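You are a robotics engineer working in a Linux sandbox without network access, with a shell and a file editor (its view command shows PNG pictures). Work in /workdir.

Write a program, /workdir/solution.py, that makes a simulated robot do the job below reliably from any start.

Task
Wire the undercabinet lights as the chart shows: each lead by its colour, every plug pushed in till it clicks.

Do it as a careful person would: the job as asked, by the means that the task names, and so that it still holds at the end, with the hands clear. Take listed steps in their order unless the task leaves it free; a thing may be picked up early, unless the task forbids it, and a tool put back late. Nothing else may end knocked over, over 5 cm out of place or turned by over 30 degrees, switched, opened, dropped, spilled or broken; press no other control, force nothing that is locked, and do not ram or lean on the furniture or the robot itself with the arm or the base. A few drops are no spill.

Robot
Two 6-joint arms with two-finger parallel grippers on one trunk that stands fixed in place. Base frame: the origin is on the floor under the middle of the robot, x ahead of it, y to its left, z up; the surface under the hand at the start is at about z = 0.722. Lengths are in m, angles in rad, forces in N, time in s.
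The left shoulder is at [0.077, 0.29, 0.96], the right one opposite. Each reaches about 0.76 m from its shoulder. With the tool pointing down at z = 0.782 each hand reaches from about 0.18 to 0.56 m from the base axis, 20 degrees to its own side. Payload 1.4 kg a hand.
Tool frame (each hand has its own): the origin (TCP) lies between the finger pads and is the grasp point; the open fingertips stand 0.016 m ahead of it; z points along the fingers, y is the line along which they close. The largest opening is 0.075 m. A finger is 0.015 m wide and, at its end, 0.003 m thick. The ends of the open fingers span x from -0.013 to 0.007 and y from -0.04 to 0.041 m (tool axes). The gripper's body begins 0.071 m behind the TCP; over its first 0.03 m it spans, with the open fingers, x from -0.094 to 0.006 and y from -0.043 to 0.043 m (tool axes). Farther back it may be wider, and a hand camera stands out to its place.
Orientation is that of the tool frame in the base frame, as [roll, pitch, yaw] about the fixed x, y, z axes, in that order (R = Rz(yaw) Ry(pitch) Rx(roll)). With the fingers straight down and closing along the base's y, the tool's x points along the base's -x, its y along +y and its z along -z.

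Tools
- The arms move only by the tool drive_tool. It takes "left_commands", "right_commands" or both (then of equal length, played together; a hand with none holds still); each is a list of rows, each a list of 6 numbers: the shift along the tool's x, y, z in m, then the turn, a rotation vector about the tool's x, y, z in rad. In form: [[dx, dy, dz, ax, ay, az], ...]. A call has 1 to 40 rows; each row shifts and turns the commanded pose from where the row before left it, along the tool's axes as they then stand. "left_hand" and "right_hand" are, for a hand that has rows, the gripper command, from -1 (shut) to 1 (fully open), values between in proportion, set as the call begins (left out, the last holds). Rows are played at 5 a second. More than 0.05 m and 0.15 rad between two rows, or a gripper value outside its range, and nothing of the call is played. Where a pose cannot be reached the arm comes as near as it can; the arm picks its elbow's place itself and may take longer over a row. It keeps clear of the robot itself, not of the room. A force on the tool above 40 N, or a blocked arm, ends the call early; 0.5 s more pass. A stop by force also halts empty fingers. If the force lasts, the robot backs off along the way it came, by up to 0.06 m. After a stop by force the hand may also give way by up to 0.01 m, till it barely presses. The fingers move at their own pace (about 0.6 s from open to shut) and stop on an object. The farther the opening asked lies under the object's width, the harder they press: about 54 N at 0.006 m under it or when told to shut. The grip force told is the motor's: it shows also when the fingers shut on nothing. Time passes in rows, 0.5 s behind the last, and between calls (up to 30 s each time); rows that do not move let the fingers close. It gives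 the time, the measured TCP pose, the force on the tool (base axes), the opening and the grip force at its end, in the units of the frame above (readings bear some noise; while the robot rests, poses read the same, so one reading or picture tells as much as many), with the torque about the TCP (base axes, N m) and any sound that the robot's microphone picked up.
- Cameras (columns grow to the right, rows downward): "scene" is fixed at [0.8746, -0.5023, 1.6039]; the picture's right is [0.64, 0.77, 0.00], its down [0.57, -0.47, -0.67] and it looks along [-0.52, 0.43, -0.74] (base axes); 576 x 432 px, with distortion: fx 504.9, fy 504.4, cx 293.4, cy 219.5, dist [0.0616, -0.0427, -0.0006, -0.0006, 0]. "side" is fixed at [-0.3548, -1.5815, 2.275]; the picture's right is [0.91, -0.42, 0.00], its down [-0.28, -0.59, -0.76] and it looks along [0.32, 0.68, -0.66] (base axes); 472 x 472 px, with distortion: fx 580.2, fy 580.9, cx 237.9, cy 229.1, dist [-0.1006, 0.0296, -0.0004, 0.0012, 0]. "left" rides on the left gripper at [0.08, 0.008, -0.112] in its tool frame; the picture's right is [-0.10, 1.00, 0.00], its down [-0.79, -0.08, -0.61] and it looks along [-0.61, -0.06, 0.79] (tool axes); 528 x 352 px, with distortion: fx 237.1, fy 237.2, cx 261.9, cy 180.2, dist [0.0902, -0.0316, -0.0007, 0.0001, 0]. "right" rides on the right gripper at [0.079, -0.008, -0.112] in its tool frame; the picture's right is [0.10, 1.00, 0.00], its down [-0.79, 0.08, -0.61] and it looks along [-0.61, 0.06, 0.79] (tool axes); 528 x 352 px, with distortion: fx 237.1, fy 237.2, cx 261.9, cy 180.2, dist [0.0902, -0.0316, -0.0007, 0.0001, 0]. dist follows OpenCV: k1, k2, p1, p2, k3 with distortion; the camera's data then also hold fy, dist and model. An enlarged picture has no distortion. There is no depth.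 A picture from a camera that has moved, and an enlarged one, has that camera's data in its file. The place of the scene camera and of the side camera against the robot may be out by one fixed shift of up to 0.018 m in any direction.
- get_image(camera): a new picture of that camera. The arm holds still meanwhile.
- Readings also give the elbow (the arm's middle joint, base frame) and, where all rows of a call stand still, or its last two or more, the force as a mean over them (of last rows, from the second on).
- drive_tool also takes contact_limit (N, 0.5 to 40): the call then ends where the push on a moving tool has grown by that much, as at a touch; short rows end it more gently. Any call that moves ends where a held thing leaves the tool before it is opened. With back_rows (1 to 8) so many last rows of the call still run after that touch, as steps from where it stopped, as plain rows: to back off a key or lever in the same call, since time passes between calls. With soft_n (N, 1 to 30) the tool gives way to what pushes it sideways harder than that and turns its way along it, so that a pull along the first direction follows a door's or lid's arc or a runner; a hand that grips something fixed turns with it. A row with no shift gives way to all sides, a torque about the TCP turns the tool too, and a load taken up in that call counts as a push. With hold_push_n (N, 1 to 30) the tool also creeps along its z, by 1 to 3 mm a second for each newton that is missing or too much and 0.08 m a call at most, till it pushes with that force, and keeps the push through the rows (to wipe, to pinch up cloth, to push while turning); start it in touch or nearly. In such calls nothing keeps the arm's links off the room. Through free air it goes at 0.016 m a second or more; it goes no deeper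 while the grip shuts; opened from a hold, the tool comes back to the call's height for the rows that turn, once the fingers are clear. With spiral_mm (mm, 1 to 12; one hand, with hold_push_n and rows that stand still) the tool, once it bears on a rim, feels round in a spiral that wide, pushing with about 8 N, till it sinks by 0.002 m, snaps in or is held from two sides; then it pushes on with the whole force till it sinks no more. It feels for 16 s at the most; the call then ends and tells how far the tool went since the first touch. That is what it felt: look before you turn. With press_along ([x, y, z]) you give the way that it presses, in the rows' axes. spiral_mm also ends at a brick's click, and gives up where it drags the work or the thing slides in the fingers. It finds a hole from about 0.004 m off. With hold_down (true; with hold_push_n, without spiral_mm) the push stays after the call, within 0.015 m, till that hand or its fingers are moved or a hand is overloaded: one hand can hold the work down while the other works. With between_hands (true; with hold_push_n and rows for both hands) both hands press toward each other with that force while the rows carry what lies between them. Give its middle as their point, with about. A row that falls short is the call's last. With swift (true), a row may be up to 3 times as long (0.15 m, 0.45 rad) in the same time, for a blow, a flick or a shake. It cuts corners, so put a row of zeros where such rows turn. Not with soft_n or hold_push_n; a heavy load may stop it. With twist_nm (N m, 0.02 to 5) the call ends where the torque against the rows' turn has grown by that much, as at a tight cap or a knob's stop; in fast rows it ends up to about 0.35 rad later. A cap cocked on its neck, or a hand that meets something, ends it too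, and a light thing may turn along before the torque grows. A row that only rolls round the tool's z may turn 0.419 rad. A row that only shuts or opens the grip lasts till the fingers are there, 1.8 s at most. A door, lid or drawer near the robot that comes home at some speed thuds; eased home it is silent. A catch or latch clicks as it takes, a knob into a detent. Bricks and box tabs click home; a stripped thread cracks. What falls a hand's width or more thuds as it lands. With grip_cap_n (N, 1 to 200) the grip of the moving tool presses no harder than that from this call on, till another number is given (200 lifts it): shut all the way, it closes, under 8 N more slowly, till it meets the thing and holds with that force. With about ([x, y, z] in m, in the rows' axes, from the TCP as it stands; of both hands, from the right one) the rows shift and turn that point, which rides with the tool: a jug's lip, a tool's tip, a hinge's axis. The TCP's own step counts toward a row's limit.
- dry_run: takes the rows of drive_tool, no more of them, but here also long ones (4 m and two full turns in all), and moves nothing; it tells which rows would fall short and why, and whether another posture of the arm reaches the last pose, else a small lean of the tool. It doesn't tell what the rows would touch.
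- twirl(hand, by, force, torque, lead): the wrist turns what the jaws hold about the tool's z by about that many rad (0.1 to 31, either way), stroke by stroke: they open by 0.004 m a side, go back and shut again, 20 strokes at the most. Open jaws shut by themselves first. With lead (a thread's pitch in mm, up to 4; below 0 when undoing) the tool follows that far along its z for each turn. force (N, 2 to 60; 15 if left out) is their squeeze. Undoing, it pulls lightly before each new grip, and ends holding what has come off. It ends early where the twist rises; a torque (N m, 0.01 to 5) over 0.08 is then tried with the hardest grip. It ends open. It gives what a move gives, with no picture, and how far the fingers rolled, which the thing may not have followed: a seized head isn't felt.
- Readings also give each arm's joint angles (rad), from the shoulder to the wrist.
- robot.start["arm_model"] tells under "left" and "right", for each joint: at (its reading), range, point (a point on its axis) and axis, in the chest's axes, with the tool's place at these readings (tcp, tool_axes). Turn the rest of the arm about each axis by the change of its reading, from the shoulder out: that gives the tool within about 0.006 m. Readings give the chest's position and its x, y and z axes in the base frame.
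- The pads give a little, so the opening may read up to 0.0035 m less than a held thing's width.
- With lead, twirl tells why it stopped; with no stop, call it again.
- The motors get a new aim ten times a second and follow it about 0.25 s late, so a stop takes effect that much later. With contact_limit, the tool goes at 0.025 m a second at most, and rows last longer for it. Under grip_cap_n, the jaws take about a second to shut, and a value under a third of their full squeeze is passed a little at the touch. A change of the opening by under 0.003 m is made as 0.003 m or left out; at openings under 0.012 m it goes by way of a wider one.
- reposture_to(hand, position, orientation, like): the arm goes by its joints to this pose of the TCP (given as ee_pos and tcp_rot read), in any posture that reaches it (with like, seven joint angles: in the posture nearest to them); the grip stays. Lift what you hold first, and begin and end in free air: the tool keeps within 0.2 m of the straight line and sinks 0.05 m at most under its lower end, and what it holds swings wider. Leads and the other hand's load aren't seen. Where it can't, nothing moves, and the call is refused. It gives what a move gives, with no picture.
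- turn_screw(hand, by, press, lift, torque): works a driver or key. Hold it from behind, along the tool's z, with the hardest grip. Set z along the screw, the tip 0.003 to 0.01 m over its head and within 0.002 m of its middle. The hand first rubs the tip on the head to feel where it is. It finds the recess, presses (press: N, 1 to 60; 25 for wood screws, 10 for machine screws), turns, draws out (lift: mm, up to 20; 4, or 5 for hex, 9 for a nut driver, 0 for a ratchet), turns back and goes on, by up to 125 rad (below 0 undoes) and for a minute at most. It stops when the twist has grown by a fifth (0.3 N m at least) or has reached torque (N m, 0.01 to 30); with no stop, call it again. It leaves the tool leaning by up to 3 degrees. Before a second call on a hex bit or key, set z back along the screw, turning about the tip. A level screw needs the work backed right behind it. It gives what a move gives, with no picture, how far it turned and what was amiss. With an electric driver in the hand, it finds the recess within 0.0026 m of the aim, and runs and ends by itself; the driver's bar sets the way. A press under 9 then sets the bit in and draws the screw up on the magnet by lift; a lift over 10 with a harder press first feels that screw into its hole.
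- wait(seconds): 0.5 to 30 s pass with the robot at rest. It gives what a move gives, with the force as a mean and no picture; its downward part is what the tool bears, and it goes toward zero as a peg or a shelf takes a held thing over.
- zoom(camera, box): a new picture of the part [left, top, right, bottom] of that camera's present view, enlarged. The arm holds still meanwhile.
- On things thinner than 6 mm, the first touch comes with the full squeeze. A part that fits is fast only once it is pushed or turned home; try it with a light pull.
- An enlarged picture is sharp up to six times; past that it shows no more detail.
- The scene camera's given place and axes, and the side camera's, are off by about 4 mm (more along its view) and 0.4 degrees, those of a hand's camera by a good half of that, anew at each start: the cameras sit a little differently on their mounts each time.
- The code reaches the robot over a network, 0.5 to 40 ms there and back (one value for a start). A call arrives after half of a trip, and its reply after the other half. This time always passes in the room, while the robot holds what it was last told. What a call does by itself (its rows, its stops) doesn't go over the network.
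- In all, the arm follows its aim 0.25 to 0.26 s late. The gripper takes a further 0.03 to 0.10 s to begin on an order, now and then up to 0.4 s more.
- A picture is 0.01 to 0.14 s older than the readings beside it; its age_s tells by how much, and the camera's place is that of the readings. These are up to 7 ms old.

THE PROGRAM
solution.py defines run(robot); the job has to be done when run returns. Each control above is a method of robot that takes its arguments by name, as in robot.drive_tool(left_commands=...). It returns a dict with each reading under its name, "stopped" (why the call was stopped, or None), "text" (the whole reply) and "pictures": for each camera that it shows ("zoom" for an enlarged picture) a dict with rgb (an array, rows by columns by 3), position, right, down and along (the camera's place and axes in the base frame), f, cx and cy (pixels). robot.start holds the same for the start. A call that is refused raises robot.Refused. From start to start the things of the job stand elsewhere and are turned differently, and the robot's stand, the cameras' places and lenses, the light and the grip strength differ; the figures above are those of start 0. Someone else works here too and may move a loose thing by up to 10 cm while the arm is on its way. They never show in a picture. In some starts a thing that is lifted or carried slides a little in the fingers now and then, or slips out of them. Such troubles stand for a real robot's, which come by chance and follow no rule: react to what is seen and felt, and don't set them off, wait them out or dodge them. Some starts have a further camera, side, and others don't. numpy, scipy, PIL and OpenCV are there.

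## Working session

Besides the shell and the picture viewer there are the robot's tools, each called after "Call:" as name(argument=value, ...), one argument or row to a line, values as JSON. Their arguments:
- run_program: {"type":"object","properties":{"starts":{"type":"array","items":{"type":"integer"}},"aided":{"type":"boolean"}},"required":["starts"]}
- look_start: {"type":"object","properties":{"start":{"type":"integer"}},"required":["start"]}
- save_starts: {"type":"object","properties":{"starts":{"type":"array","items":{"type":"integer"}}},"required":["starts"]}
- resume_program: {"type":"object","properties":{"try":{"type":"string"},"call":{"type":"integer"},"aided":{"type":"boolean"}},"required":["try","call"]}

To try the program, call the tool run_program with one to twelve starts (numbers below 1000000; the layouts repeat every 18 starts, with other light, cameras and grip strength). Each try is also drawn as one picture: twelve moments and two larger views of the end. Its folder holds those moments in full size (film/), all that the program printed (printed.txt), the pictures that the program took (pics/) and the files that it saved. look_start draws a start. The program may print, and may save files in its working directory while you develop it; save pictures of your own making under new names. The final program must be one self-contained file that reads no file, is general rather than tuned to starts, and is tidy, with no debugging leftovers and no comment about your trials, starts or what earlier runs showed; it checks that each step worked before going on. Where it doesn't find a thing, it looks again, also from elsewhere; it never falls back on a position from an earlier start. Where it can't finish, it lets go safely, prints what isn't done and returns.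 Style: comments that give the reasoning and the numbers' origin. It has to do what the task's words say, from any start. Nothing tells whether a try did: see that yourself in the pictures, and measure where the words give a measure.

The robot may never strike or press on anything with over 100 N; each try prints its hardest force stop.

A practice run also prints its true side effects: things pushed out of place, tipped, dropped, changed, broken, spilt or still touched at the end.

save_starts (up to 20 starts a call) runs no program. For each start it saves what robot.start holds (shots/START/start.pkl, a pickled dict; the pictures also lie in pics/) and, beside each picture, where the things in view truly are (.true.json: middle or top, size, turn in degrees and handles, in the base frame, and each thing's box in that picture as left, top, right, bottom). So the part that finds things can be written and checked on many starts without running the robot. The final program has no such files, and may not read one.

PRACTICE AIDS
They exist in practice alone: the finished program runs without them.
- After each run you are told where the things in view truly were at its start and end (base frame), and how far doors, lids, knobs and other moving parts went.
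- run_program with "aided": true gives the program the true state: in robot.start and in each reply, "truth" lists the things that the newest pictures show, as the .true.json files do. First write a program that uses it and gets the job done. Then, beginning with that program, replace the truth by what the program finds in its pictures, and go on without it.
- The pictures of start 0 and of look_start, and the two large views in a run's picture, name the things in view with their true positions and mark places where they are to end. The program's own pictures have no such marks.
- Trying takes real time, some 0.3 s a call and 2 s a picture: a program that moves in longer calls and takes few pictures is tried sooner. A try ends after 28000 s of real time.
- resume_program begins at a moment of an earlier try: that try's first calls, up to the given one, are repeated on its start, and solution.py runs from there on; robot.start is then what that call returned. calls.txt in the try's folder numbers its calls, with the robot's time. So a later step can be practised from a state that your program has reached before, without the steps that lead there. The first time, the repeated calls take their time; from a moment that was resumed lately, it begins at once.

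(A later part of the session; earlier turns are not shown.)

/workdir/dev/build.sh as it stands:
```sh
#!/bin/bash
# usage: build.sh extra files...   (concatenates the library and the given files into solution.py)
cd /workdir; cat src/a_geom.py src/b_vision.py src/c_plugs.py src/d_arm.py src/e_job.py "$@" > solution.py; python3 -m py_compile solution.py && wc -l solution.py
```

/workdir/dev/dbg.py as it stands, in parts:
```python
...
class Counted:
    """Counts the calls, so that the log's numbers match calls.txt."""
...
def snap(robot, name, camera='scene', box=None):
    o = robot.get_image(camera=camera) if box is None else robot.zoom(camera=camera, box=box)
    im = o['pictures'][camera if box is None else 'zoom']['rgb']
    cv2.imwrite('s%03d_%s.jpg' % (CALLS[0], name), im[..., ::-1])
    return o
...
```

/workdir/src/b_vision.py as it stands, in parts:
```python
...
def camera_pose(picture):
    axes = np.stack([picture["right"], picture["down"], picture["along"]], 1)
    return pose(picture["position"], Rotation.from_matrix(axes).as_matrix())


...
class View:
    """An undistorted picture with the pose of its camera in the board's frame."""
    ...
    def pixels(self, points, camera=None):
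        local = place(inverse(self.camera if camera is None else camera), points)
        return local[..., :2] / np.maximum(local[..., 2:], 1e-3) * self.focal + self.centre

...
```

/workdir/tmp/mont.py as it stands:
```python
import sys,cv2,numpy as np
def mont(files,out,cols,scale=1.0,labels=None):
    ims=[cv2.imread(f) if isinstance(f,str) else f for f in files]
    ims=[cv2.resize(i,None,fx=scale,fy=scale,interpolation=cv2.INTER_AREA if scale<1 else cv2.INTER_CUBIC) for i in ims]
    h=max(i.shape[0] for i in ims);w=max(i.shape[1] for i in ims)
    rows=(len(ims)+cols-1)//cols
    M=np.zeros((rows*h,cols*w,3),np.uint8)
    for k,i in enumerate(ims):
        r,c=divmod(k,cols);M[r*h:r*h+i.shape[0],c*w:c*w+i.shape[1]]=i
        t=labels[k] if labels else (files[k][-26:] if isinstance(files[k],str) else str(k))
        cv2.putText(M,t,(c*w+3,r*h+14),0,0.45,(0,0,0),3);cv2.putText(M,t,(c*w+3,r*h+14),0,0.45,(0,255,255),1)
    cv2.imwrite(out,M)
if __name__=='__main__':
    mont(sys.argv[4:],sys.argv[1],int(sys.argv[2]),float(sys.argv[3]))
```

```bash
cd /workdir && cat src/b_vision.py
```

```text
# ---------------------------------------------------------------------------
# Pictures
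# ---------------------------------------------------------------------------


def camera_pose(picture):
    axes = np.stack([picture["right"], picture["down"], picture["along"]], 1)
    return pose(picture["position"], Rotation.from_matrix(axes).as_matrix())


# A finger is a wedge on a rack as deep as the gripper's body. Sections in the tool frame: front x, back x,
# thickness, z.
FINGER_END, FINGER_ROOT, FINGER_RACK = np.array([
    (0.007, -0.013, 0.005, 0.018), (0.008, -0.06, 0.032, -0.05), (0.008, -0.094, 0.036, -0.052)])


def finger_hulls(width):
    """Convex hulls, in the tool frame, that cover the two fingers and the gripper's body."""
    hulls = [[(x, sign * (width / 2 + y), z) for front, back, thickness, z in (FINGER_END, FINGER_ROOT)
              for x in (front, back) for y in (-0.001, thickness)] for sign in (-1, 1)]
    half = max(0.046, width / 2 + 0.03)
    hulls.append([(x, y, z) for x in (0.008, -0.09) for y in (-half, half) for z in (-0.05, -0.13)])
    return hulls


class View:
    """An undistorted picture with the pose of its camera in the board's frame."""

    def __init__(self, picture, camera):
        self.focal = np.array([picture["f"], picture.get("fy", picture["f"])])
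        self.centre = np.array([picture["cx"], picture["cy"]])
        rgb = np.ascontiguousarray(picture["rgb"])
        self.hidden = np.zeros(rgb.shape[:2], np.uint8)
        if picture.get("dist") is not None:
            lens = np.diag([*self.focal, 1.0])
            lens[:2, 2] = self.centre
            rgb = cv2.undistort(rgb, lens, np.array(picture["dist"], float))
            self.hidden[rgb.max(2) == 0] = 1
        self.rgb = rgb.astype(np.float32)
        self.camera = camera

    def hide(self, points, camera=None):
        """Leave out what the convex hull of these points covers."""
        corners = np.clip(self.pixels(points, camera), -1e5, 1e5)
        cv2.fillConvexPoly(self.hidden, cv2.convexHull(np.round(corners).astype(np.int32)), 1)

    def hide_gripper(self, mount, width):
        for hull in finger_hulls(width):
            self.hide(hull, mount)
        self.hidden = cv2.dilate(self.hidden, np.ones((7, 7), np.uint8))

    def pixels(self, points, camera=None):
        local = place(inverse(self.camera if camera is None else camera), points)
        return local[..., :2] / np.maximum(local[..., 2:], 1e-3) * self.focal + self.centre

    def rays(self, pixels):
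        flat_part = (np.asarray(pixels, float) - self.centre) / self.focal
        return np.concatenate([flat_part, np.ones_like(flat_part[..., :1])], -1) @ self.camera[:3, :3].T

    def on_level(self, pixels, height):
        """Where the pixels' rays meet the level plane at that height."""
        rays, eye = self.rays(pixels), self.camera[:3, 3]
        return eye + rays * (height - eye[2]) / np.minimum(rays[..., 2:], -1e-3)

    def shows(self, points, border=4):
        """Which points fall inside the picture and beside the gripper."""
        pixels = self.pixels(points)
        rows, columns = self.hidden.shape
        inside = (pixels > border).all(-1) & (pixels < [columns - border - 1, rows - border - 1]).all(-1)
        inside &= place(inverse(self.camera), points)[..., 2] > 0.02
        spots = np.where(inside[..., None], pixels, 0).astype(int)
        return inside & (self.hidden[spots[..., 1], spots[..., 0]] == 0)

    def scale(self, point):
        """Pixels per metre at that point."""
        return self.focal[0] / max(place(inverse(self.camera), point)[2], 0.02)


def sample(image, pixels):
    pixels = np.asarray(pixels, np.float32)
    return cv2.remap(image, pixels[..., 0], pixels[..., 1], cv2.INTER_LINEAR, borderMode=cv2.BORDER_REPLICATE)


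# ---------------------------------------------------------------------------
# Fitting a known shape to the edges in a picture
# ---------------------------------------------------------------------------
# An outline is an array of rows: point (3), outward normal (3), tangent (3),
# and the index of the image channel that falls when one steps outward there.


def outline_rows(points, normals, tangents, channel):
    rows = np.zeros((len(points), 10))
    rows[:, :3], rows[:, 3:6], rows[:, 6:9], rows[:, 9] = points, normals, tangents, channel
    return rows


def box_outline(low, high, radius, eye, step, channel):
    """The silhouette of a box with rounded edges, as seen from eye."""
    low, high = low + radius, high - radius
    rows = []
    for along in range(3):
        i, j = (along + 1) % 3, (along + 2) % 3
        count = max(2, int((high[along] - low[along]) / step))
        for sign_i, sign_j in ((-1, -1), (-1, 1), (1, -1), (1, 1)):
            points = np.zeros((count, 3))
            points[:, along] = low[along] + (high[along] - low[along]) * (np.arange(count) + 0.5) / count
            points[:, i], points[:, j] = high[i] if sign_i > 0 else low[i], high[j] if sign_j > 0 else low[j]
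            ahead_i, ahead_j = (eye[i] - points[0, i]) * sign_i, (eye[j] - points[0, j]) * sign_j
            if ahead_i * ahead_j < 0:  # one of the edge's two faces is seen, the other not
                normal = np.zeros(3)
                normal[i], normal[j] = sign_i * abs(ahead_j), sign_j * abs(ahead_i)
                normal /= np.linalg.norm(normal)
                rows.append(outline_rows(points + radius * normal, normal, np.eye(3)[along], channel))
    return np.vstack(rows)


def behind_box(points, eye, low, high):
    """Which points the box hides from eye."""
    way = eye - points
    way = np.where(np.abs(way) < 1e-9, 1e-9, way)
    first, second = (low - points) / way, (high - points) / way
    enters, leaves = np.minimum(first, second).max(1), np.maximum(first, second).min(1)
    return (enters < leaves) & (leaves > 0)


def find_edges(view, channels, outline, frame, reach):
    """Search across the outline, reach pixels to either side, for the steepest fall of its channel."""
    points = place(frame, outline[:, :3])
    pixels = view.pixels(points)
    tangent = view.pixels(points + 1e-4 * outline[:, 6:9] @ frame[:3, :3].T) - pixels
    outward = view.pixels(points + 1e-4 * outline[:, 3:6] @ frame[:3, :3].T) - pixels
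    across = tangent[:, ::-1] * [1, -1] / (np.linalg.norm(tangent, axis=1, keepdims=True) + 1e-12)
    across *= np.sign((across * outward).sum(1, keepdims=True))
    steps = np.arange(-reach - 1, reach + 1.01, 0.5)
    probes = pixels[:, None] + steps[:, None] * across[:, None]
    profiles = np.zeros(probes.shape[:2], np.float32)
    for index, channel in enumerate(channels):
        own = outline[:, 9] == index
        if own.any():
            profiles[own] = sample(channel, probes[own])
    fall, offsets = profiles[:, :-3] - profiles[:, 3:], (steps[3:] + steps[:-3]) / 2
    best = 1 + (fall * np.exp(-0.5 * (offsets / reach) ** 2))[:, 1:-1].argmax(1)
    before, peak, after = (fall[np.arange(len(best)), best + k] for k in (-1, 0, 1))
    found = (peak > 0.12) & (peak >= before) & (peak >= after)  # channels are scaled to a contrast near 1
    offset = offsets[best] + 0.25 * (before - after) / np.minimum(before - 2 * peak + after, -1e-6)
    edges = pixels + offset[:, None] * across
    # The true edge lies where the colour is halfway between that on its two sides.
    steps = np.linspace(-2, 2, 9)
    colours = sample(view.rgb, edges[:, None] + steps[:, None] * across[:, None])
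    contrast = colours[:, :1] - colours[:, -1:]
    inside = ((colours - colours[:, -1:]) * contrast).sum(2) / ((contrast ** 2).sum(2) + 1e-6)
    offset = np.clip((inside[:, 1:] + inside[:, :-1]).sum(1) / 4 - 2, -1, 1)
    return found, edges + offset[:, None] * across, across


class Fit:
    """A shape's pose fitted to a picture's edges, held by a Gaussian prior on its twist.

    outline_at(frame) gives the visible outline. noise is an edge's error in pixels, set well above the
    true scatter because neighbouring edges err alike. share tells how much of the outline was matched.
    """

    def __init__(self, view, channels, outline_at, prior, covariance, reaches, noise, start=None):
        self.frame = prior if start is None else start
        self.covariance, self.count, self.share = covariance, 0, 0.0
        stiffness = np.linalg.inv(covariance)
        for reach in reaches:
            outline = outline_at(self.frame)
            if len(outline) < 8:
                self.count, self.share = 0, 0.0
                return
            found, edges, across = find_edges(view, channels, outline, self.frame, reach)
            local, edges, across = outline[found, :3], edges[found], across[found]
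            for _ in range(5):
                points = place(self.frame, local)
                pixels = view.pixels(points)
                miss = ((pixels - edges) * across).sum(1)
                slope = np.stack([((view.pixels(points + 1e-5 * axis) - pixels) * across).sum(1) / 1e-5
                                  for axis in np.eye(3)], 1)
                jacobian = np.hstack([slope, np.cross(points - self.frame[:3, 3], slope)])
                weight = 1 / (1 + (miss / max(0.6, reach / 3)) ** 2) ** 2 / noise ** 2
                information = stiffness + jacobian.T @ (jacobian * weight[:, None])
                pull = stiffness @ difference(prior, self.frame) - jacobian.T @ (weight * miss)
                self.frame = nudged(self.frame, np.linalg.solve(information, pull))
            self.covariance = np.linalg.inv(information)
            self.count = int((np.abs(miss) < 1.0).sum())
            self.share = self.count / len(outline)


# ---------------------------------------------------------------------------
# Seeing the board
# ---------------------------------------------------------------------------


def hole_outline(y, z, count):
    angles = np.arange(count) * 2 * math.pi / count
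    normals = np.stack([0 * angles, np.cos(angles), np.sin(angles)], 1)
    return outline_rows([0, y, z] + SOCKET_RADIUS * normals, normals, np.cross(normals, [1, 0, 0]), 1)


def board_outline(view, frame):
    eye = place(inverse(frame), view.camera[:3, 3])
    rows = []
    for index, (low, high, radius) in enumerate(BOXES):
        own = box_outline(low, high, radius, eye, 0.004, int(index >= DRIVER))
        for other, (low, high, _) in enumerate(BOXES):
            if other != index:
                own = own[~behind_box(own[:, :3], eye, low + 0.001, high - 0.001)]
        rows.append(own)
    if eye[0] < -0.04:  # the holes show only from well in front of them
        rows += [hole_outline(y, SOCKET_Z, 16) for y in SOCKET_Y.values()]
    rows = np.vstack(rows)
    return rows[view.shows(place(frame, rows[:, :3]))]


def fit_board(view, prior, covariance, reaches, start=None, board=np.eye(4)):
    """Fit a frame in which the board stands at the pose board."""
    bright = np.sqrt(view.rgb.mean(2) + 8) / 5  # the root evens out edges in light and in shade

    def outline_at(frame):
        outline = board_outline(view, frame @ board)
        outline[:, :3] += board[:3, 3]
        return outline

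    return Fit(view, [bright, -bright], outline_at, prior, covariance, reaches, 1.5, start)


def sketch_board(view, camera, shrink, border):
    """A small drawing of the board's blue channel: white units, dark board and driver, mid-grey table."""
    rows, columns = view.hidden.shape
    sketch = np.zeros((rows // shrink + 2 * border, columns // shrink + 2 * border), np.float32)

    def draw(low, high, shade):
        points = np.array([(x, y, z) for x in np.linspace(low[0], high[0], 3)
                           for y in np.linspace(low[1], high[1], 12) for z in (low[2], high[2])])
        points = points[place(inverse(camera), points)[:, 2] > 0.03]
        if len(points) > 2:
            corners = np.clip((view.pixels(points, camera) + 0.5) / shrink - 0.5 + border, -3000, 3000)
            cv2.fillConvexPoly(sketch, cv2.convexHull(np.round(corners * 8).astype(np.int32)), shade, shift=3)

    low, high, _ = BOXES[BOARD]
    draw(low - [0.04, 0.04, 0], high * [1, 1, 0] + [0.03, 0.04, 0], 0.55)
    draw(low, high, 0.2)
    for index in sorted(range(BOARD), key=lambda i: -abs(np.mean(UNIT_SPANS[i]) - camera[1, 3])):
        low, high, _ = BOXES[index]
        draw(low, high, 0.2 if index == DRIVER else 0.5)
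        if index != DRIVER:
            if camera[0, 3] < 0:
                draw(low, [low[0], high[1], high[2]], 0.9)
            draw([low[0], low[1], high[2]], high, 1.0)
    return sketch


def match_board(view, cameras, reach):
    """Slide the board's sketch over the picture, up to reach rad, for each supposed camera pose.

    Gives (correlation, camera pose turned so that the sketch fits), the best first.
    """
    shrink = max(1, round(view.focal[0] / 80))
    border = int(reach * view.focal[0] / shrink)
    rows, columns = view.hidden.shape
    size = (columns // shrink, rows // shrink)
    blue = cv2.resize(view.rgb[..., 2] / 255, size, interpolation=cv2.INTER_AREA)
    seen = (cv2.resize(np.float32(view.hidden), size, interpolation=cv2.INTER_AREA) < 0.1).astype(np.float32)

    def slide(big, small):
        return cv2.matchTemplate(big, small, cv2.TM_CCORR)

    matches = []
    for camera in cameras:
        sketch = sketch_board(view, camera, shrink, border)
        drawn = np.float32(sketch > 0)
        area = slide(drawn, seen) + 1e-6
        sum_sketch, sum_blue = slide(sketch, seen), slide(drawn, blue * seen)
        spread = (slide(sketch ** 2, seen) - sum_sketch ** 2 / area) * (slide(drawn, blue ** 2 * seen) - sum_blue ** 2 / area)
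        score = (slide(sketch, blue * seen) - sum_sketch * sum_blue / area) / np.sqrt(np.maximum(spread, 1e-3))
        score *= np.minimum(1, area / (0.5 * area[border, border] + 1))  # a small overlap proves little
        down, right = (np.array(np.unravel_index(score.argmax(), score.shape)) - border) * shrink / view.focal[0]
        matches.append((float(score.max()), camera @ pose(rotation=turn([-down, right, 0]))))
    return sorted(matches, key=lambda match: -match[0])


def locate_board(picture):
    """Fit the board's frame, in the base frame, to an overview picture."""
    view = View(picture, camera_pose(picture))
    given, middle = view.camera, np.array([0.05, 0, 0.04])
    # The guesses cover all of the table that both arms reach, and a board that faces the robot.
    guesses = [inverse(flat(x, y, TABLE_HEIGHT, heading)) @ given
               for x in np.arange(0.35, 0.66, 0.075) for y in np.arange(-0.225, 0.23, 0.075)
               for heading in np.arange(-0.16, 0.17, 0.08)]
    fits = []
    for _, camera in match_board(view, guesses, 0.05)[:16]:
        # The match turned the camera; slide the board over the table to the same effect.
        spot = view.on_level(view.pixels(middle, camera), TABLE_HEIGHT + middle[2])
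        guess = flat(*spot, heading_of(given @ inverse(camera))) @ pose(-middle)
        fits.append(fit_board(view, guess, np.diag([0.03, 0.03, 0.02, 0.01, 0.01, 0.05]) ** 2, (8, 6, 4, 3, 2)))
    return max(fits, key=lambda fit: fit.count)
```

```bash
cd /workdir && cat src/c_plugs.py dev/dbg.py dev/swingtest.py dev/peek.py
```

```text
# ---------------------------------------------------------------------------
# Seeing plugs and cords
# ---------------------------------------------------------------------------


def colour_masks(rgb):
    """Where each lead's colour shows.

    Log ratios don't change in shade. As (red/green, green/blue) they are about (1.0, 0.1) for red,
    (-0.4, -0.5) for blue, (-0.6, 0.45) for green, (0.2, 1.2) for yellow, (0.15, 0.3) for the table and
    (0.5, 0.2) for the board; each limit lies about halfway to the nearest of these.
    """
    logs = np.log(cv2.GaussianBlur(rgb, (0, 0), 0.6) + 8)
    warm, lime = logs[..., 0] - logs[..., 1], logs[..., 1] - logs[..., 2]
    return {
        "red": (warm > 0.66) & (lime < 0.6),
        "blue": (lime < -0.2) & (warm < -0.12),
        "green": (warm < -0.25) & (lime > 0.12),
        "yellow": (lime > 0.72) & (warm < 0.5) & (warm > -0.1),
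    }


# Mixes of red, green and blue that are high on the plug and near zero or below on wood, grey and black.
OPPONENTS = {"red": (1, -1.2, 0), "blue": (-0.6, -0.2, 0.8), "green": (-0.9, 0.9, 0), "yellow": (0.5, 0.5, -1.45)}


def plug_outline(view, frame):
    """The silhouette of the body (channel 0) and of the black boot (channel 1)."""
    eye = place(inverse(frame), view.camera[:3, 3])
    sight = eye / np.linalg.norm(eye)
    side = np.cross([1, 0, 0], sight)
    side /= np.linalg.norm(side)
    angles = (np.arange(24)[:, None] + 0.5) * math.pi / 12
    normals = np.cos(angles) * side + np.sin(angles) * np.cross(side, sight)
    corners = np.sign(normals) * (BODY_HALF - BODY_EDGE_RADIUS) + BODY_EDGE_RADIUS * normals
    body = np.vstack([box_outline(-BODY_HALF, BODY_HALF, BODY_EDGE_RADIUS, eye, 0.0007, 0),
                      outline_rows(corners, normals, np.cross(normals, sight), 0)])
    # Pin, boot and cord hide a strip of the end that faces the camera.
    for end, radius in ((1, PIN_RADIUS), (-1, BOOT_RADII[0])):
        if end * eye[0] > BODY_HALF[0]:
            corners = np.array([[end * BODY_HALF[0], -radius, -radius], [end * 0.04, radius, radius]])
            body = body[~behind_box(body[:, :3], eye, corners.min(0), corners.max(0))]
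    part = np.linspace(0.15, 0.9, 8)[:, None]
    radius = BOOT_RADII[0] + (BOOT_RADII[1] - BOOT_RADII[0]) * part
    axis = -(BODY_HALF[0] + BOOT_LENGTH * part) * [1, 0, 0]
    boot = [outline_rows(axis + sign * radius * side, sign * side, (1, 0, 0), 1) for sign in (-1, 1)]
    if sight[0] < -0.5:  # from behind, the near half of the boot's foot stands out against the body
        near = np.cross(side, [1, 0, 0])
        normals = np.cos(angles[:12]) * side + np.sin(angles[:12]) * near
        boot.append(outline_rows(BOOT_RADII[0] * normals - BODY_HALF * [1, 0, 0], normals, np.cross(normals, [1, 0, 0]), 1))
    boot = np.vstack(boot)
    return np.vstack([body, boot[~behind_box(boot[:, :3], eye, 0.0002 - BODY_HALF, BODY_HALF)]])


def plug_channels(view, colour):
    """The plug's tint and the boot's darkness.

    The tint begins a little above the background's, and levels off so that a face with a pale sheen still
    counts as plug.
    """
    tint = view.rgb @ np.float32(OPPONENTS[colour]) / (view.rgb.max(2) + 15)
    floor = max(0.0, float(np.median(tint)) + 0.08)
    return [np.tanh(np.maximum(tint - floor, 0) / 0.25), -np.sqrt(view.rgb.max(2) + 8) / 3]


def fit_plug(view, colour, guesses, spreads, gripped=False):
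    """Fit a plug to its edges from each guess in turn, and give the best fit.

    spreads is the doubt of a guess along and about the plug's own axes.
    """
    channels = plug_channels(view, colour)

    def outline_at(frame):
        outline = plug_outline(view, frame)
        if gripped:  # the pads cover the flanks
            outline = outline[np.abs(outline[:, 0]) > BODY_HALF[0] - BODY_EDGE_RADIUS]
        return outline[view.shows(place(frame, outline[:, :3]))]

    axes = np.kron(np.eye(2), guesses[0][:3, :3])
    covariance = axes @ np.diag(np.square(spreads)) @ axes.T
    reaches = np.geomspace(max(3.0, 0.003 * view.scale(guesses[0][:3, 3])), 2.0, 5)
    fits = []
    for guess in guesses:
        fits.append(Fit(view, channels, outline_at, guess, covariance, reaches, 1.0))
        if fits[-1].share > 0.85:
            break
    # The first guess is the likeliest, so another has to be clearly better.
    return max(fits, key=lambda fit: fit.share * (fit.count >= 30) + 0.08 * (fit is fits[0]))


def rolled(frame, angle):
    return frame @ pose(rotation=turn([angle, 0, 0]))


def upright(plug, across=None):
    """The plug's frame, rolled till its y is level, or nearest to across. Its pin is round, so roll is free."""
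    if across is None:
        across = np.cross([0, 0, 1], plug[:3, 0])
    return rolled(plug, math.atan2(across @ plug[:3, 2], across @ plug[:3, 1]))


def edge_roll(plug):
    """By how much the plug is rolled off the nearest of its four flat sides."""
    return wrapped(4 * math.atan2(plug[2, 1], plug[2, 2])) / 4


def fit_lying_plug(view, colour, rough):
    """Fit a plug on the table. Its springy cord may hold it on an edge or on its pin, and so a little higher."""

    def resting(frame):
        height = max(np.abs(frame[2, :3]) @ BODY_HALF, abs(frame[2, 0]) * (BODY_HALF[0] + PIN_LENGTH - PIN_RADIUS) + PIN_RADIUS)
        return pose(view.on_level(view.pixels(frame[:3, 3]), height), frame[:3, :3])

    guesses = [resting(rolled(rough @ pose(rotation=turn([0, tilt, 0])), roll))
               for tilt in (0, 0.3, -0.3, 0.6) for roll in (0, 0.4, -0.4, 0.78)]
    for _ in range(2):  # the second pass is no longer held back by the rough guess
        fit = fit_plug(view, colour, guesses, (0.005, 0.005, 0.0012, 0.2, 0.1, 0.2))
        fit.frame = resting(fit.frame)
        guesses = [fit.frame]
    return fit


def fit_socket(view, socket):
    """The middle of a socket's hole, as this view shows it on the plane of the faces."""
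    bright = np.sqrt(view.rgb.mean(2) + 8) / 5
    rim = hole_outline(0, 0, 32)

    def outline_at(frame):
        return rim[view.shows(place(frame, rim[:, :3]))]

    covariance = np.diag([1e-5, 0.001, 0.001, 1e-5, 1e-5, 1e-5]) ** 2
    return Fit(view, [bright, -bright], outline_at, pose((0, SOCKET_Y[socket], SOCKET_Z)), covariance, (6, 4, 2), 1.0)


def on_table(points):
    """Which points are on the table or just over its edge, leaving out the chart behind the board."""
    x, y = points[..., 0], np.abs(points[..., 1])
    return (x > -0.32) & (y < 0.76) & (x < np.where(y < 0.4, 0.14, 0.32))


def coloured_points(view):
    """For each colour, the points (x, y) of the bare table that it covers in the view, on a 2 mm grid."""
    points = {}
    for colour, mask in colour_masks(view.rgb).items():
        mask = cv2.morphologyEx(np.uint8(mask & (view.hidden == 0)), cv2.MORPH_OPEN, np.ones((2, 2), np.uint8))
        spots = view.on_level(np.argwhere(mask)[:, ::-1], CORD_RADIUS)
        spots = spots[on_table(spots) & (gap_to_box(spots, *BOXES[BOARD][:2]) > 0)]
        points[colour] = np.unique(np.round(spots[:, :2] / 0.002), axis=0) * 0.002
    return points


def spot_plugs(view, colour):
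    """Rough poses of the plugs of that colour that lie on the table, the best first.

    A pose is good if the body's corners and edges all fall on the colour, the boot falls on black and
    the colour goes on behind the boot.
    """
    height, mask = BODY_HALF[2], np.uint8(colour_masks(view.rgb)[colour] & (view.hidden == 0))
    thickness = cv2.distanceTransform(mask, cv2.DIST_L2, 5)
    rows, columns = np.nonzero(thickness > 1.5)
    if not len(rows):
        return []
    spots = view.on_level(np.stack([columns, rows], 1), height)
    scale = view.focal[0] / np.maximum(place(inverse(view.camera), spots)[:, 2], 0.02)
    # A cord is 4 mm thick and a plug 14 mm: only a plug, or a knot of cord, has a core 4.5 mm inside.
    core = thickness[rows, columns] / scale
    spots = spots[(core > 0.0045) & (core < 0.016) & on_table(spots)]
    spots = np.unique(np.round(spots / 0.002), axis=0) * 0.002
    spots[:, 2] = height
    if not len(spots):
        return []
    spots = spots[::1 + len(spots) // 600]
    body = np.array([(x, y, z) for x in np.linspace(-0.0125, 0.0125, 5)
                     for y in (-0.0055, 0.0055) for z in (-0.004, 0.0055)])
    boot = np.array([(-BODY_HALF[0] - x, y, 0) for x in (0.003, 0.005, 0.007) for y in (-0.002, 0, 0.002)])
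    cord = np.array([(-0.024 - 0.008 * math.cos(a), 0.008 * math.sin(a), z) for a in (-0.5, -0.25, 0, 0.25, 0.5) for z in (-0.002, 0.002)])
    coloured = cv2.GaussianBlur(np.float32(mask), (0, 0), 0.7)
    # The boot is under half as bright as the plug beside it.
    bright = view.rgb.max(2)
    black = np.clip(1.6 - 2 * bright / np.median(bright[mask > 0]), 0, 1) * (1 - coloured) * (view.hidden == 0)
    black = black.astype(np.float32)
    # A plug lies flat or, less often, nose down.
    rotations = [turn([0, 0, heading]) @ turn([0, tilt, 0]) for tilt in (0, 0.6) for heading in np.arange(48) * math.pi / 24]
    scores = np.zeros((len(spots), len(rotations)))
    for index, rotation in enumerate(rotations):
        on_body, on_boot, on_cord = (sample(image, view.pixels(spots[:, None] + points @ rotation.T))
                                     for image, points in ((coloured, body), (black, boot), (coloured, cord)))
        scores[:, index] = on_body.mean(1) + 0.3 * on_boot.mean(1) + 0.15 * on_cord.max(1) + 0.15 * rotation[2, 0]
    found = []
    while scores.max() > 0.8 and len(found) < 4:
        spot, index = np.unravel_index(scores.argmax(), scores.shape)
        found.append(pose(spots[spot], rotations[index]))
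        local = place(inverse(found[-1]), spots)
        scores[(np.abs(local[:, 0]) < 0.022) & (np.abs(local[:, 1]) < 0.012)] = 0
    return found


# ---------------------------------------------------------------------------
# The hand camera's place on its gripper
# ---------------------------------------------------------------------------

FINGERTIP = np.array([0.0055, 0.0015, 0.0155])  # the corner that the camera sees; y is beyond half the opening


def mount_from_fingertips(pictures, mount, width):
    """The camera's true pose in the tool frame, from pictures with the fingers open, or None.

    The camera may sit a centimetre off its given place, mostly along its view. The two fingertips, a
    known way apart, fix that. The brightest of several pictures has table behind both dark fingers.
    """
    views = [View(picture, mount) for picture in pictures]
    bright = np.max([view.rgb.max(2) for view in views], 0)
    bright = cv2.resize(bright, None, fx=4, fy=4, interpolation=cv2.INTER_CUBIC)
    tips = np.array([FINGERTIP * [1, sign, 1] + [0, sign * width / 2, 0] for sign in (-1, 1)])
    seen = []
    for column, row in views[0].pixels(tips):
        left, top = int(column * 4) - 80, int(row * 4) - 70
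        window = bright[top:top + 160, left:left + 160]
        dark = window < (np.percentile(window, 3) + np.percentile(window, 70)) / 2
        labels = cv2.connectedComponents(dark.astype(np.uint8))[1]
        if not labels[-1].any():
            return None
        rows, columns = np.nonzero(labels == np.bincount(labels[-1][labels[-1] > 0]).argmax())
        apex = rows <= rows.min() + 4
        seen.append([(left + columns[apex].mean() + 0.5) / 4 - 0.5, (top + rows.min()) / 4 - 0.5])
    rays = views[0].rays(seen)
    lengths = np.linalg.lstsq(np.stack([-rays[0], rays[1]], 1), tips[1] - tips[0], rcond=None)[0]
    eyes = tips - rays * lengths[:, None]
    if np.linalg.norm(eyes[0] - eyes[1]) > 0.002 or np.linalg.norm(eyes[0] - mount[:3, 3]) > 0.03:
        return None
    return pose(eyes.mean(0), mount[:3, :3])


# ---- development helpers
import pickle, time
np.set_printoptions(precision=4, suppress=True, linewidth=200)
LOG = open("log.txt", "w")
VIEWS = []
CALLS = [0]
def say(*a):
    print("[%d]" % CALLS[0], *a, file=LOG, flush=True)
def mm(t):
    t = np.asarray(t)
    return np.round(np.r_[t[:3] * 1e3, np.degrees(t[3:])], 1)
def show(T):
    return np.round(np.r_[T[:3, 3] * 1e3, np.degrees(Rotation.from_matrix(T[:3, :3]).as_euler("ZYX"))], 1)
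def showh(T):
    return np.round(np.r_[T[:3, 3] * 1e3, np.degrees(hand_angles(T))], 1)
def extra(o):
    return ' / '.join(l for l in o['text'].split('\n') if not l.startswith(('left_', 'right_', 'chest', 'time_s', 'left joints', 'right joints')))
def keep(name, view, frames=(), board=True):
    im = np.ascontiguousarray(view.rgb[..., ::-1].astype(np.uint8))
    im = cv2.resize(im, None, fx=1.5, fy=1.5, interpolation=cv2.INTER_CUBIC)
    def dots(P, c):
        for q in view.pixels(P):
            if np.abs(q).max() < 5000: cv2.circle(im, tuple(np.round((q + .5) * 1.5 - .5).astype(int).tolist()), 0, c, -1)
    if board: dots(board_outline(view, np.eye(4))[:, :3], (0, 0, 255))
    for f in frames:
        dots(place(f, plug_outline(view, f)[:, :3]), (255, 0, 255))
        dots(place(f, [(x, 0, 0) for x in np.linspace(0.014, 0.024, 8)]), (255, 255, 0))
    n = CALLS[0]
    cv2.imwrite("v%03d_%s.jpg" % (n, name), im, [cv2.IMWRITE_JPEG_QUALITY, 88])
    pic = {k: v for k, v in view.picture.items() if k != 'rgb'}
    pic['png'] = cv2.imencode('.png', view.picture['rgb'])[1].tobytes()
    pickle.dump(dict(name=name, picture=pic, camera=view.camera, mount=view.mount, frames=list(frames), width=getattr(view, 'width', None)), open("v%03d_%s.pkl" % (n, name), "wb"))
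class Counted:
    """Counts the calls, so that the log's numbers match calls.txt."""
    def __init__(s, robot):
        s.r = robot; s.start = robot.start; s.Refused = robot.Refused; s.truth = {}
    def __getattr__(s, k):
        f = getattr(s.r, k)
        def g(**kw):
            CALLS[0] += 1
            o = f(**kw); s.last = o
            return o
        return g
def snap(robot, name, camera='scene', box=None):
    o = robot.get_image(camera=camera) if box is None else robot.zoom(camera=camera, box=box)
    im = o['pictures'][camera if box is None else 'zoom']['rgb']
    cv2.imwrite('s%03d_%s.jpg' % (CALLS[0], name), im[..., ::-1])
    return o
def truth_plugs(o, arm, colour):
    out = []
    for t in o.get('truth', {}).get('things', []) if isinstance(o.get('truth'), dict) else o.get('truth', []):
        if t['name'] == colour + ' plug':
            out.append(np.r_[(place(arm.from_base, t['centre']) * 1e3).round(), t.get('yaw', 0), t.get('tilt', 0)])
    return out

def run(robot):
    robot = Counted(robot)
    job = Job(robot)
    for colour, other in (("blue", "red"), ("green", "yellow")):
        job.attempt(job.advance, colour, False)
        job.survey(colour)
        o = snap(robot, "after")
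        say("OTHER", other, *truth_plugs(o, job.arm, other))

def run(robot):
    robot = Counted(robot)
    o = robot.wait(seconds=0.5)
    side = "left" if abs(o["left_contact_force"][2]) > abs(o["right_contact_force"][2]) else "right"
    print(o["text"])
    tcp = np.array(o[side + "_ee_pos"])
    for cam in ("scene", "side"):
        try:
            p = robot.get_image(camera=cam)["pictures"][cam]
        except Exception as e:
            print(cam, e); continue
        u, v = View(p, camera_pose(p)).pixels(tcp + [0.03, 0, 0.04])
        h = 60 if cam == "scene" else 40
        snap(robot, cam, cam, [int(u - h * 4 / 3), int(v - h), int(u + h * 4 / 3), int(v + h)])
    snap(robot, "hand", side)
```

```bash
cd /workdir && grep -v "^\[[0-9]*\] \(learn \|push\|gate2\|touch\|hole\|rub\|INSPECT\|inhand\)" runs/021_start21/log.txt | head -40; sed -n 22,32p runs/021_start21/calls.txt | cut -c1-400; ls runs/021_start21
```

```text
[0] board [429.3 104.6 722.    0.4   0.    0. ]
[5] mount [-4.6 -2.6  7.8  0.   0.   0. ]
[19] spot blue [-50. 270. 150.] [-49.9 270.8   7.4 149.6  -1.1   2.2] 134 0.98
[20] spot blue [-70. 234. 150.] [-71.6 234.9   7.4 149.7  -1.4   1.9] 132 0.96
[23] SURVEY blue [-71.6 234.9   7.4 149.7  -1.4   1.9] [-49.9 270.8   7.4 149.6  -1.1   2.2] truth [ -48.  270.    7. -121.   90.] [ -70.  234.    7. -121.   90.]
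[25] spot blue [-49.9 270.8 149.6] [-49.8 269.3   7.3 149.3   0.7  -1.9] 128 0.97
[25] edge roll -0.03 -0.0
[28] STOPPED stops so far: 1, the hardest at 40 N / stopped in row 1 (left hand): the force on the tool passed its limit at 40 N (the readings are from after the stop); the commanded pose is now the measured one
[28] TROUBLE the left arm was stopped: stopped in row 1 (left hand): the force on the tool passed its limit at 40 N (the readings are from after the stop); the commanded pose is now the measured one
[35] spot blue [-50. 268. 150.] [-50.8 269.    7.4 150.   -1.    2.2] 132 0.97
[36] spot blue [-70. 234. 150.] [-71.6 235.    7.4 149.5  -1.2   2.1] 133 0.96
[39] SURVEY blue [-71.6 235.    7.4 149.5  -1.2   2.1] [-50.8 269.    7.4 150.   -1.    2.2] truth [ -49.  268.    7. -121.   90.] [ -70.  234.    7. -121.   90.]
[40] OTHER red [-124.  474.    7. -117.   90.] [-143.  437.    7. -117.   90.]
[45] mount [-0.2 -0.4  4.4  0.   0.   0. ]
[59] spot green [-136.  -268.  -172.5] [-136.4 -267.6    7.4 -176.4   -1.8   -0.9] 125 0.9
[60] spot green [-132.  -310.  -172.5] [-133.3 -309.1    7.5 -176.6   -2.1   -0.7] 128 0.92
[63] SURVEY green [-136.4 -267.6    7.4 -176.4   -1.8   -0.9] [-133.3 -309.1    7.5 -176.6   -2.1   -0.7] truth [-138. -270.    7.  -86.   90.] [-135. -312.    7.  -86.   90.]
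[65] spot green [-133.3 -309.1 -176.6] [-133.6 -308.4    6.9 -175.6    0.1   -0.2] 120 0.85
[65] edge roll -0.0 -0.0
[68] closed 0.013 [ 0.2  0.7 -0.2  0.2  0.1 -0. ] [ 1.5 -0.8  3.5] 0.032
[68] landing [-110.   -40.     6.9  111.4    0.     0. ] 1.0
[71] hang [-122.8 -179.6  475.2  -76.7  -20.4   44.3] [ -87. -228.   28.   -9.    8.] [-117. -177.  474. -167.   98.]
[80] spot green [-106.  -38.   75.] [-107.1  -39.3    9.4   78.5    0.4   29.5] 128 1.0
[81] spot green [ -78.  -234.    -7.5] [ -80.8 -232.3    7.3   -2.     1.8    0.2] 129 0.94
[84] SURVEY green [-107.1  -39.3    9.4   78.5    0.4   29.5] [ -80.8 -232.3    7.3   -2.     1.8    0.2] truth [ -83. -234.    7.   88.   90.] [-108.  -41.   10.  169.   90.]
[85] OTHER yellow [  -9. -391.    7.  -86.   90.] [  -6. -433.    7.  -86.   90.]
22 37.6 s get_image
23 37.9 s zoom
24 41.1 s drive_tool
25 41.1 s zoom
26 42.8 s drive_tool
27 43.9 s drive_tool
28 44.8 s drive_tool
29 44.8 s get_image
30 46.4 s drive_tool
31 47.7 s drive_tool
32 50.4 s drive_tool
calls.txt
film
film.png
log.txt
pics
printed.txt
s029_trouble.jpg
s040_after.jpg
s071_hang.jpg
s085_after.jpg
solution.py
v015_nolearn.jpg
v015_nolearn.pkl
v018_survey.jpg
v018_survey.pkl
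v019_spot.jpg
v019_spot.pkl
v020_spot.jpg
v020_spot.pkl
v023_survey.jpg
v023_survey.pkl
v025_spot.jpg
v025_spot.pkl
v034_survey.jpg
v034_survey.pkl
v035_spot.jpg
v035_spot.pkl
v036_spot.jpg
v036_spot.pkl
v039_survey.jpg
v039_survey.pkl
v058_survey.jpg
v058_survey.pkl
v059_spot.jpg
v059_spot.pkl
v060_spot.jpg
v060_spot.pkl
v063_survey.jpg
v063_survey.pkl
v065_spot.jpg
v065_spot.pkl
v079_survey.jpg
v079_survey.pkl
v080_spot.jpg
v080_spot.pkl
v081_spot.jpg
v081_spot.pkl
v084_survey.jpg
v084_survey.pkl
```

```bash
cd /workdir && dev/build.sh dev/dbg.py dev/peek.py; grep "^\[\(1[0-9]\|2[0-9]\)\]" runs/021_start21/log.txt | cut -c1-200
```

```text
1703 solution.py
[11] learn 274 0.91 5.1 [-2.3 -3.1  0.5 -0.2  0.1 -0.1]
[13] learn 391 0.86 5.4 [-3.   4.1 -2.   0.9  0.6  0.2]
[15] learn failed 56 0.33
[17] learn 455 0.79 4.6 [ 1.7  0.1 -0.2  0.   0.1  0.1]
[19] spot blue [-50. 270. 150.] [-49.9 270.8   7.4 149.6  -1.1   2.2] 134 0.98
[20] spot blue [-70. 234. 150.] [-71.6 234.9   7.4 149.7  -1.4   1.9] 132 0.96
[22] learn 372 0.76 7.7 [-3.2 -3.5  0.2 -0.5  0.2 -0.1]
[23] SURVEY blue [-71.6 234.9   7.4 149.7  -1.4   1.9] [-49.9 270.8   7.4 149.6  -1.1   2.2] truth [ -48.  270.    7. -121.   90.] [ -70.  234.    7. -121.   90.]
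[25] spot blue [-49.9 270.8 149.6] [-49.8 269.3   7.3 149.3   0.7  -1.9] 128 0.97
[25] edge roll -0.03 -0.0
[28] STOPPED stops so far: 1, the hardest at 40 N / stopped in row 1 (left hand): the force on the tool passed its limit at 40 N (the readings are from after the stop); the commanded pose is now the m
[28] TROUBLE the left arm was stopped: stopped in row 1 (left hand): the force on the tool passed its limit at 40 N (the readings are from after the stop); the commanded pose is now the measured one
```

Call:
resume_program(
  try="021_start21",
  call=27,
  aided=true,
)

```text
start 21: the program ran to its end; ended at 45 s after 6 calls; force stops 0; side effects: none; picture: runs/022_start21/film.png
truly, at the start (base frame, m): red lead middle [0.408, 0.5, 0.725]; red plug middle [0.302, 0.578, 0.729], turned -117.0 degrees; red plug middle [0.283, 0.541, 0.729], turned -117.0 degrees; blue lead middle [0.412, 0.251, 0.749]; blue plug middle [0.38, 0.374, 0.729], turned -121.0 degrees; blue plug middle [0.358, 0.338, 0.729], turned -121.0 degrees; green lead middle [0.423, -0.199, 0.725]; green plug middle [0.293, -0.166, 0.729], turned -86.0 degrees; green plug middle [0.296, -0.208, 0.729], turned -86.0 degrees; yellow lead middle [0.554, -0.298, 0.725]; yellow plug middle [0.423, -0.286, 0.729], turned -86.0 degrees; yellow plug middle [0.426, -0.328, 0.729], turned -86.0 degrees
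truly, at the end (base frame, m): red lead middle [0.408, 0.5, 0.725]; blue lead middle [0.412, 0.251, 0.749]; blue plug middle [0.38, 0.374, 0.729], turned -121.0 degrees; blue plug middle [0.358, 0.338, 0.729], turned -121.0 degrees; green lead middle [0.423, -0.199, 0.725]; green plug middle [0.293, -0.166, 0.729], turned -86.0 degrees; green plug middle [0.296, -0.208, 0.729], turned -86.0 degrees; yellow lead middle [0.554, -0.298, 0.725]; yellow plug middle [0.423, -0.286, 0.729], turned -86.0 degrees; yellow plug middle [0.426, -0.328, 0.729], turned -86.0 degrees
time_s: 44.9
left_ee_pos: [0.3777, 0.3702, 0.7371]
left_tcp_rot: [-3.087, 0.321, 2.624]
left_contact_force: [-4.2, -0.4, 17.4]
left_mean force: [-4.43, -0.58, 17.21]
left_wrist_torque: [0.25, -0.08, -0.05]
left_width: 0.0317
left_gripper_force: 0.1
left_joint angles: [-0.26, 0.557, 0.0, 2.189, 0.202, 1.307, -0.761]
left_elbow: [0.2139, 0.3409, 1.1841]
right_ee_pos: [0.2892, -0.4495, 0.9303]
right_tcp_rot: [-3.135, 0.001, 2.634]
right_contact_force: [-0.2, -0.1, -0.1]
right_mean force: [0.09, 0.12, -0.1]
right_wrist_torque: [0.0, 0.01, -0.05]
right_width: 0.0749
right_gripper_force: 0.0
right_joint angles: [-0.565, 0.19, 0.0, 1.815, 1.136, 1.578, -0.058]
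right_elbow: [0.119, -0.338, 1.219]
chest position: [-0.0003, -0.0001, 0.9599]
chest axes: [[1.0, 0.0, 0.0003], [0.0, 1.0, 0.0002], [-0.0003, -0.0002, 1.0]]
```

```bash
cd /workdir && ls runs/022_start21 && python3 tmp/mont.py tmp/m.jpg 3 1.0 runs/022_start21/s0*.jpg runs/021_start21/v025_spot.jpg runs/021_start21/v015_nolearn.jpg
```

```text
calls.txt
film
film.png
log.txt
pics
printed.txt
s003_scene.jpg
s005_side.jpg
s006_hand.jpg
solution.py
```

View /workdir/tmp/m.jpg

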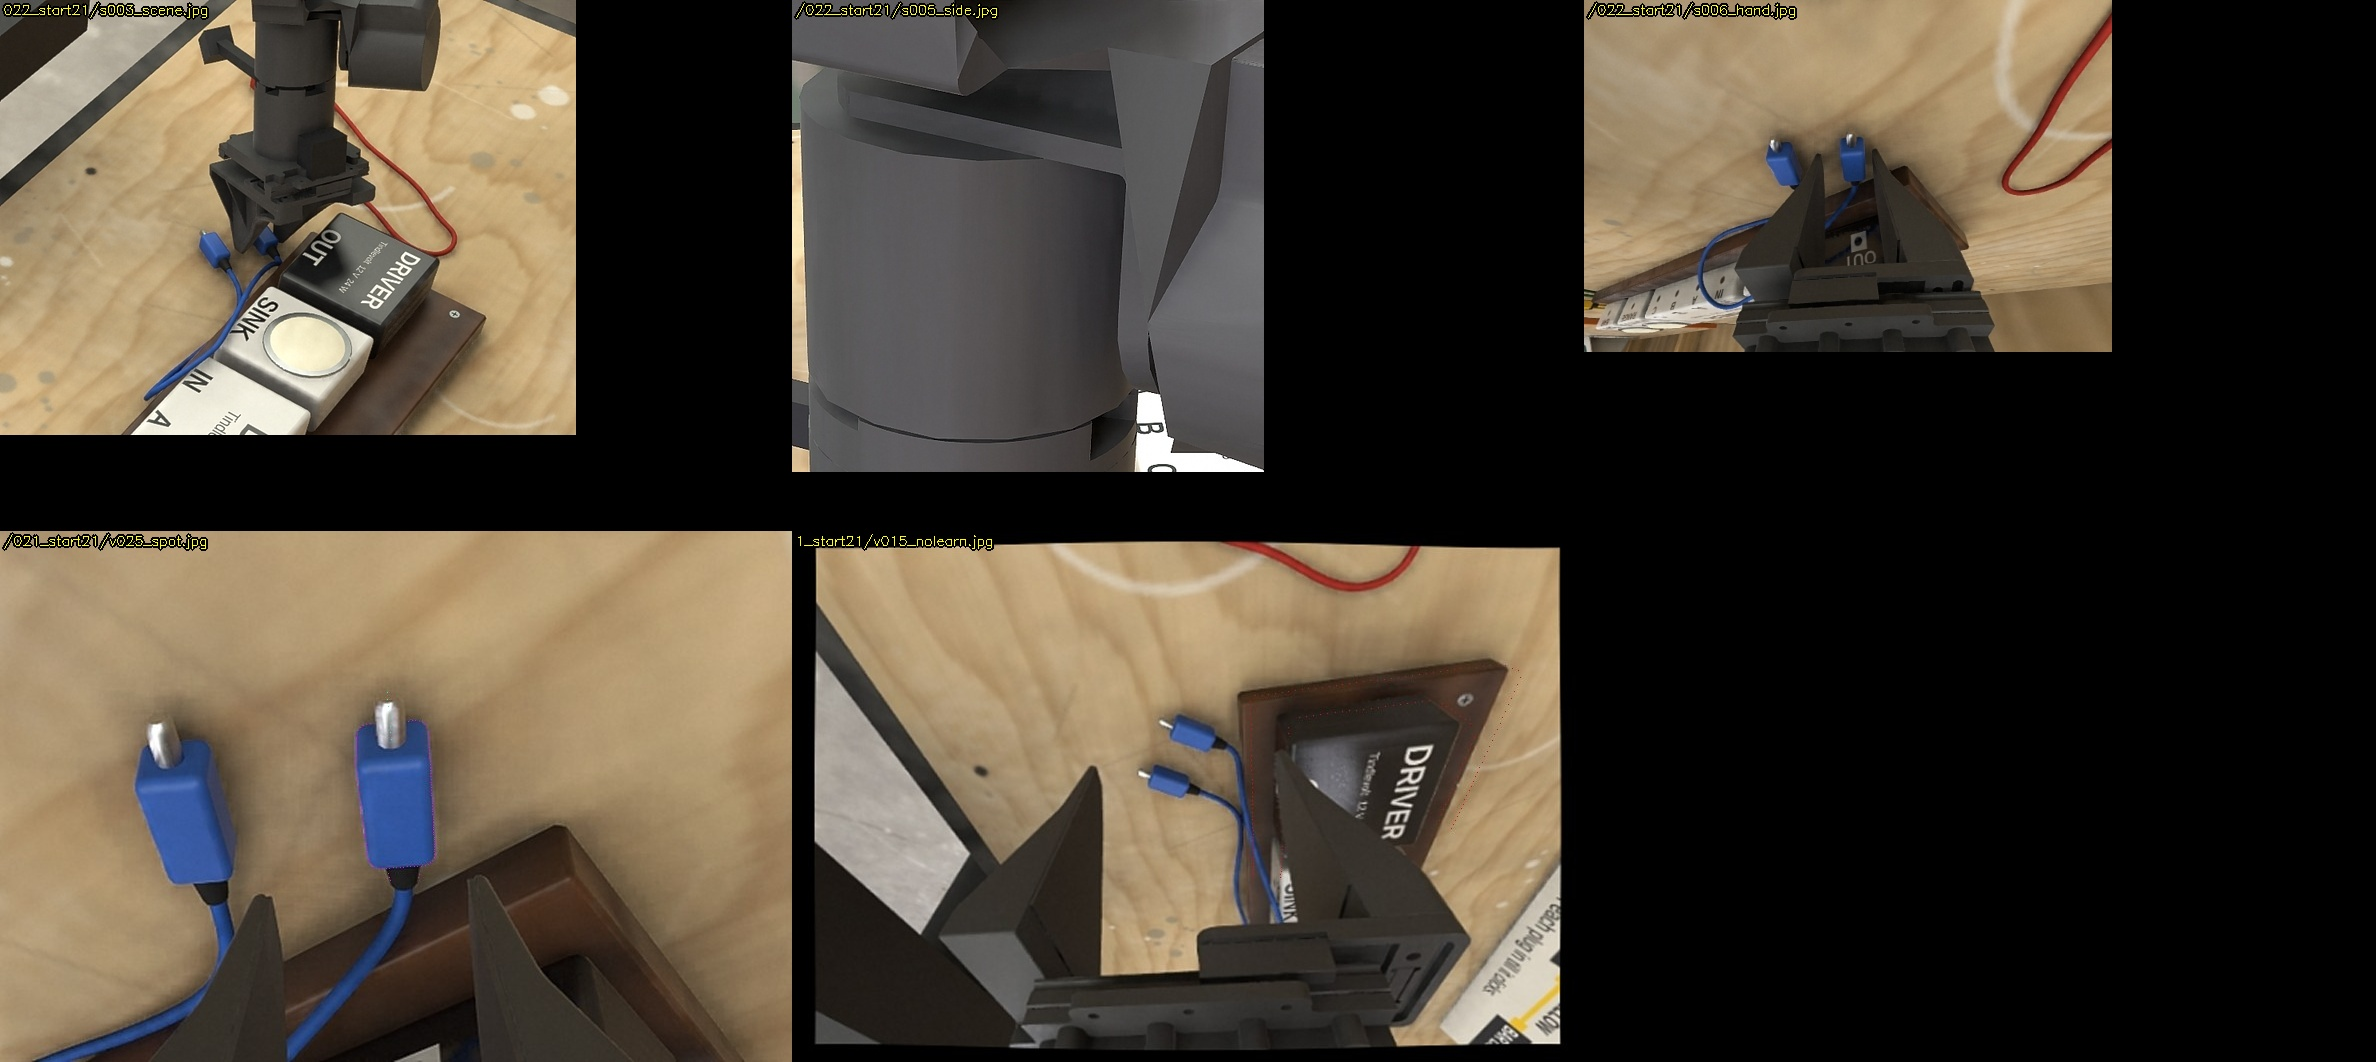

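```bash
cd /workdir && cat > dev/peek2.py <<'EOF'

def run(robot):
    robot = Counted(robot)
    o = robot.wait(seconds=0.5)
    side = "left"
    tcp = np.array(o[side + "_ee_pos"])
    p = robot.get_image(camera="scene")["pictures"]["scene"]
    u, v = View(p, camera_pose(p)).pixels(tcp + [0.03, 0, 0.03])
    h = 32
    o = snap(robot, "scene", "scene", [int(u - h * 4 / 3), int(v - h), int(u + h * 4 / 3), int(v + h)])
    pickle.dump(o["pictures"]["zoom"], open("scenezoom.pkl", "wb"))
    o = snap(robot, "hand", side)
    pickle.dump({k: v for k, v in o.items()}, open("hand.pkl", "wb"))
    snap(robot, "handz", side, [220, 120, 420, 300])
    p = robot.get_image(camera="right")["pictures"]["right"]
    snap(robot, "right", "right")
EOF
dev/build.sh dev/dbg.py dev/peek2.py
```

```text
1703 solution.py
```

Call:
resume_program(
  try="021_start21",
  call=27,
  aided=true,
)

```text
start 21: the program ran to its end; ended at 45 s after 7 calls; force stops 0; side effects: none; picture: runs/023_start21/film.png
truly, at the start (base frame, m): red lead middle [0.408, 0.5, 0.725]; red plug middle [0.302, 0.578, 0.729], turned -117.0 degrees; red plug middle [0.283, 0.541, 0.729], turned -117.0 degrees; blue lead middle [0.412, 0.251, 0.749]; blue plug middle [0.38, 0.374, 0.729], turned -121.0 degrees; blue plug middle [0.358, 0.338, 0.729], turned -121.0 degrees; green lead middle [0.423, -0.199, 0.725]; green plug middle [0.293, -0.166, 0.729], turned -86.0 degrees; green plug middle [0.296, -0.208, 0.729], turned -86.0 degrees; yellow lead middle [0.554, -0.298, 0.725]; yellow plug middle [0.423, -0.286, 0.729], turned -86.0 degrees; yellow plug middle [0.426, -0.328, 0.729], turned -86.0 degrees
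truly, at the end (base frame, m): red lead middle [0.408, 0.5, 0.725]; blue lead middle [0.412, 0.251, 0.749]; blue plug middle [0.38, 0.374, 0.729], turned -121.0 degrees; blue plug middle [0.358, 0.338, 0.729], turned -121.0 degrees; green lead middle [0.423, -0.199, 0.725]; green plug middle [0.293, -0.166, 0.729], turned -86.0 degrees; green plug middle [0.296, -0.208, 0.729], turned -86.0 degrees; yellow lead middle [0.554, -0.298, 0.725]; yellow plug middle [0.423, -0.286, 0.729], turned -86.0 degrees; yellow plug middle [0.426, -0.328, 0.729], turned -86.0 degrees
```

```bash
cd /workdir && python3 tmp/mont.py tmp/m.jpg 2 1.5 runs/023_start21/s0*.jpg
```

```text
(no output)
```

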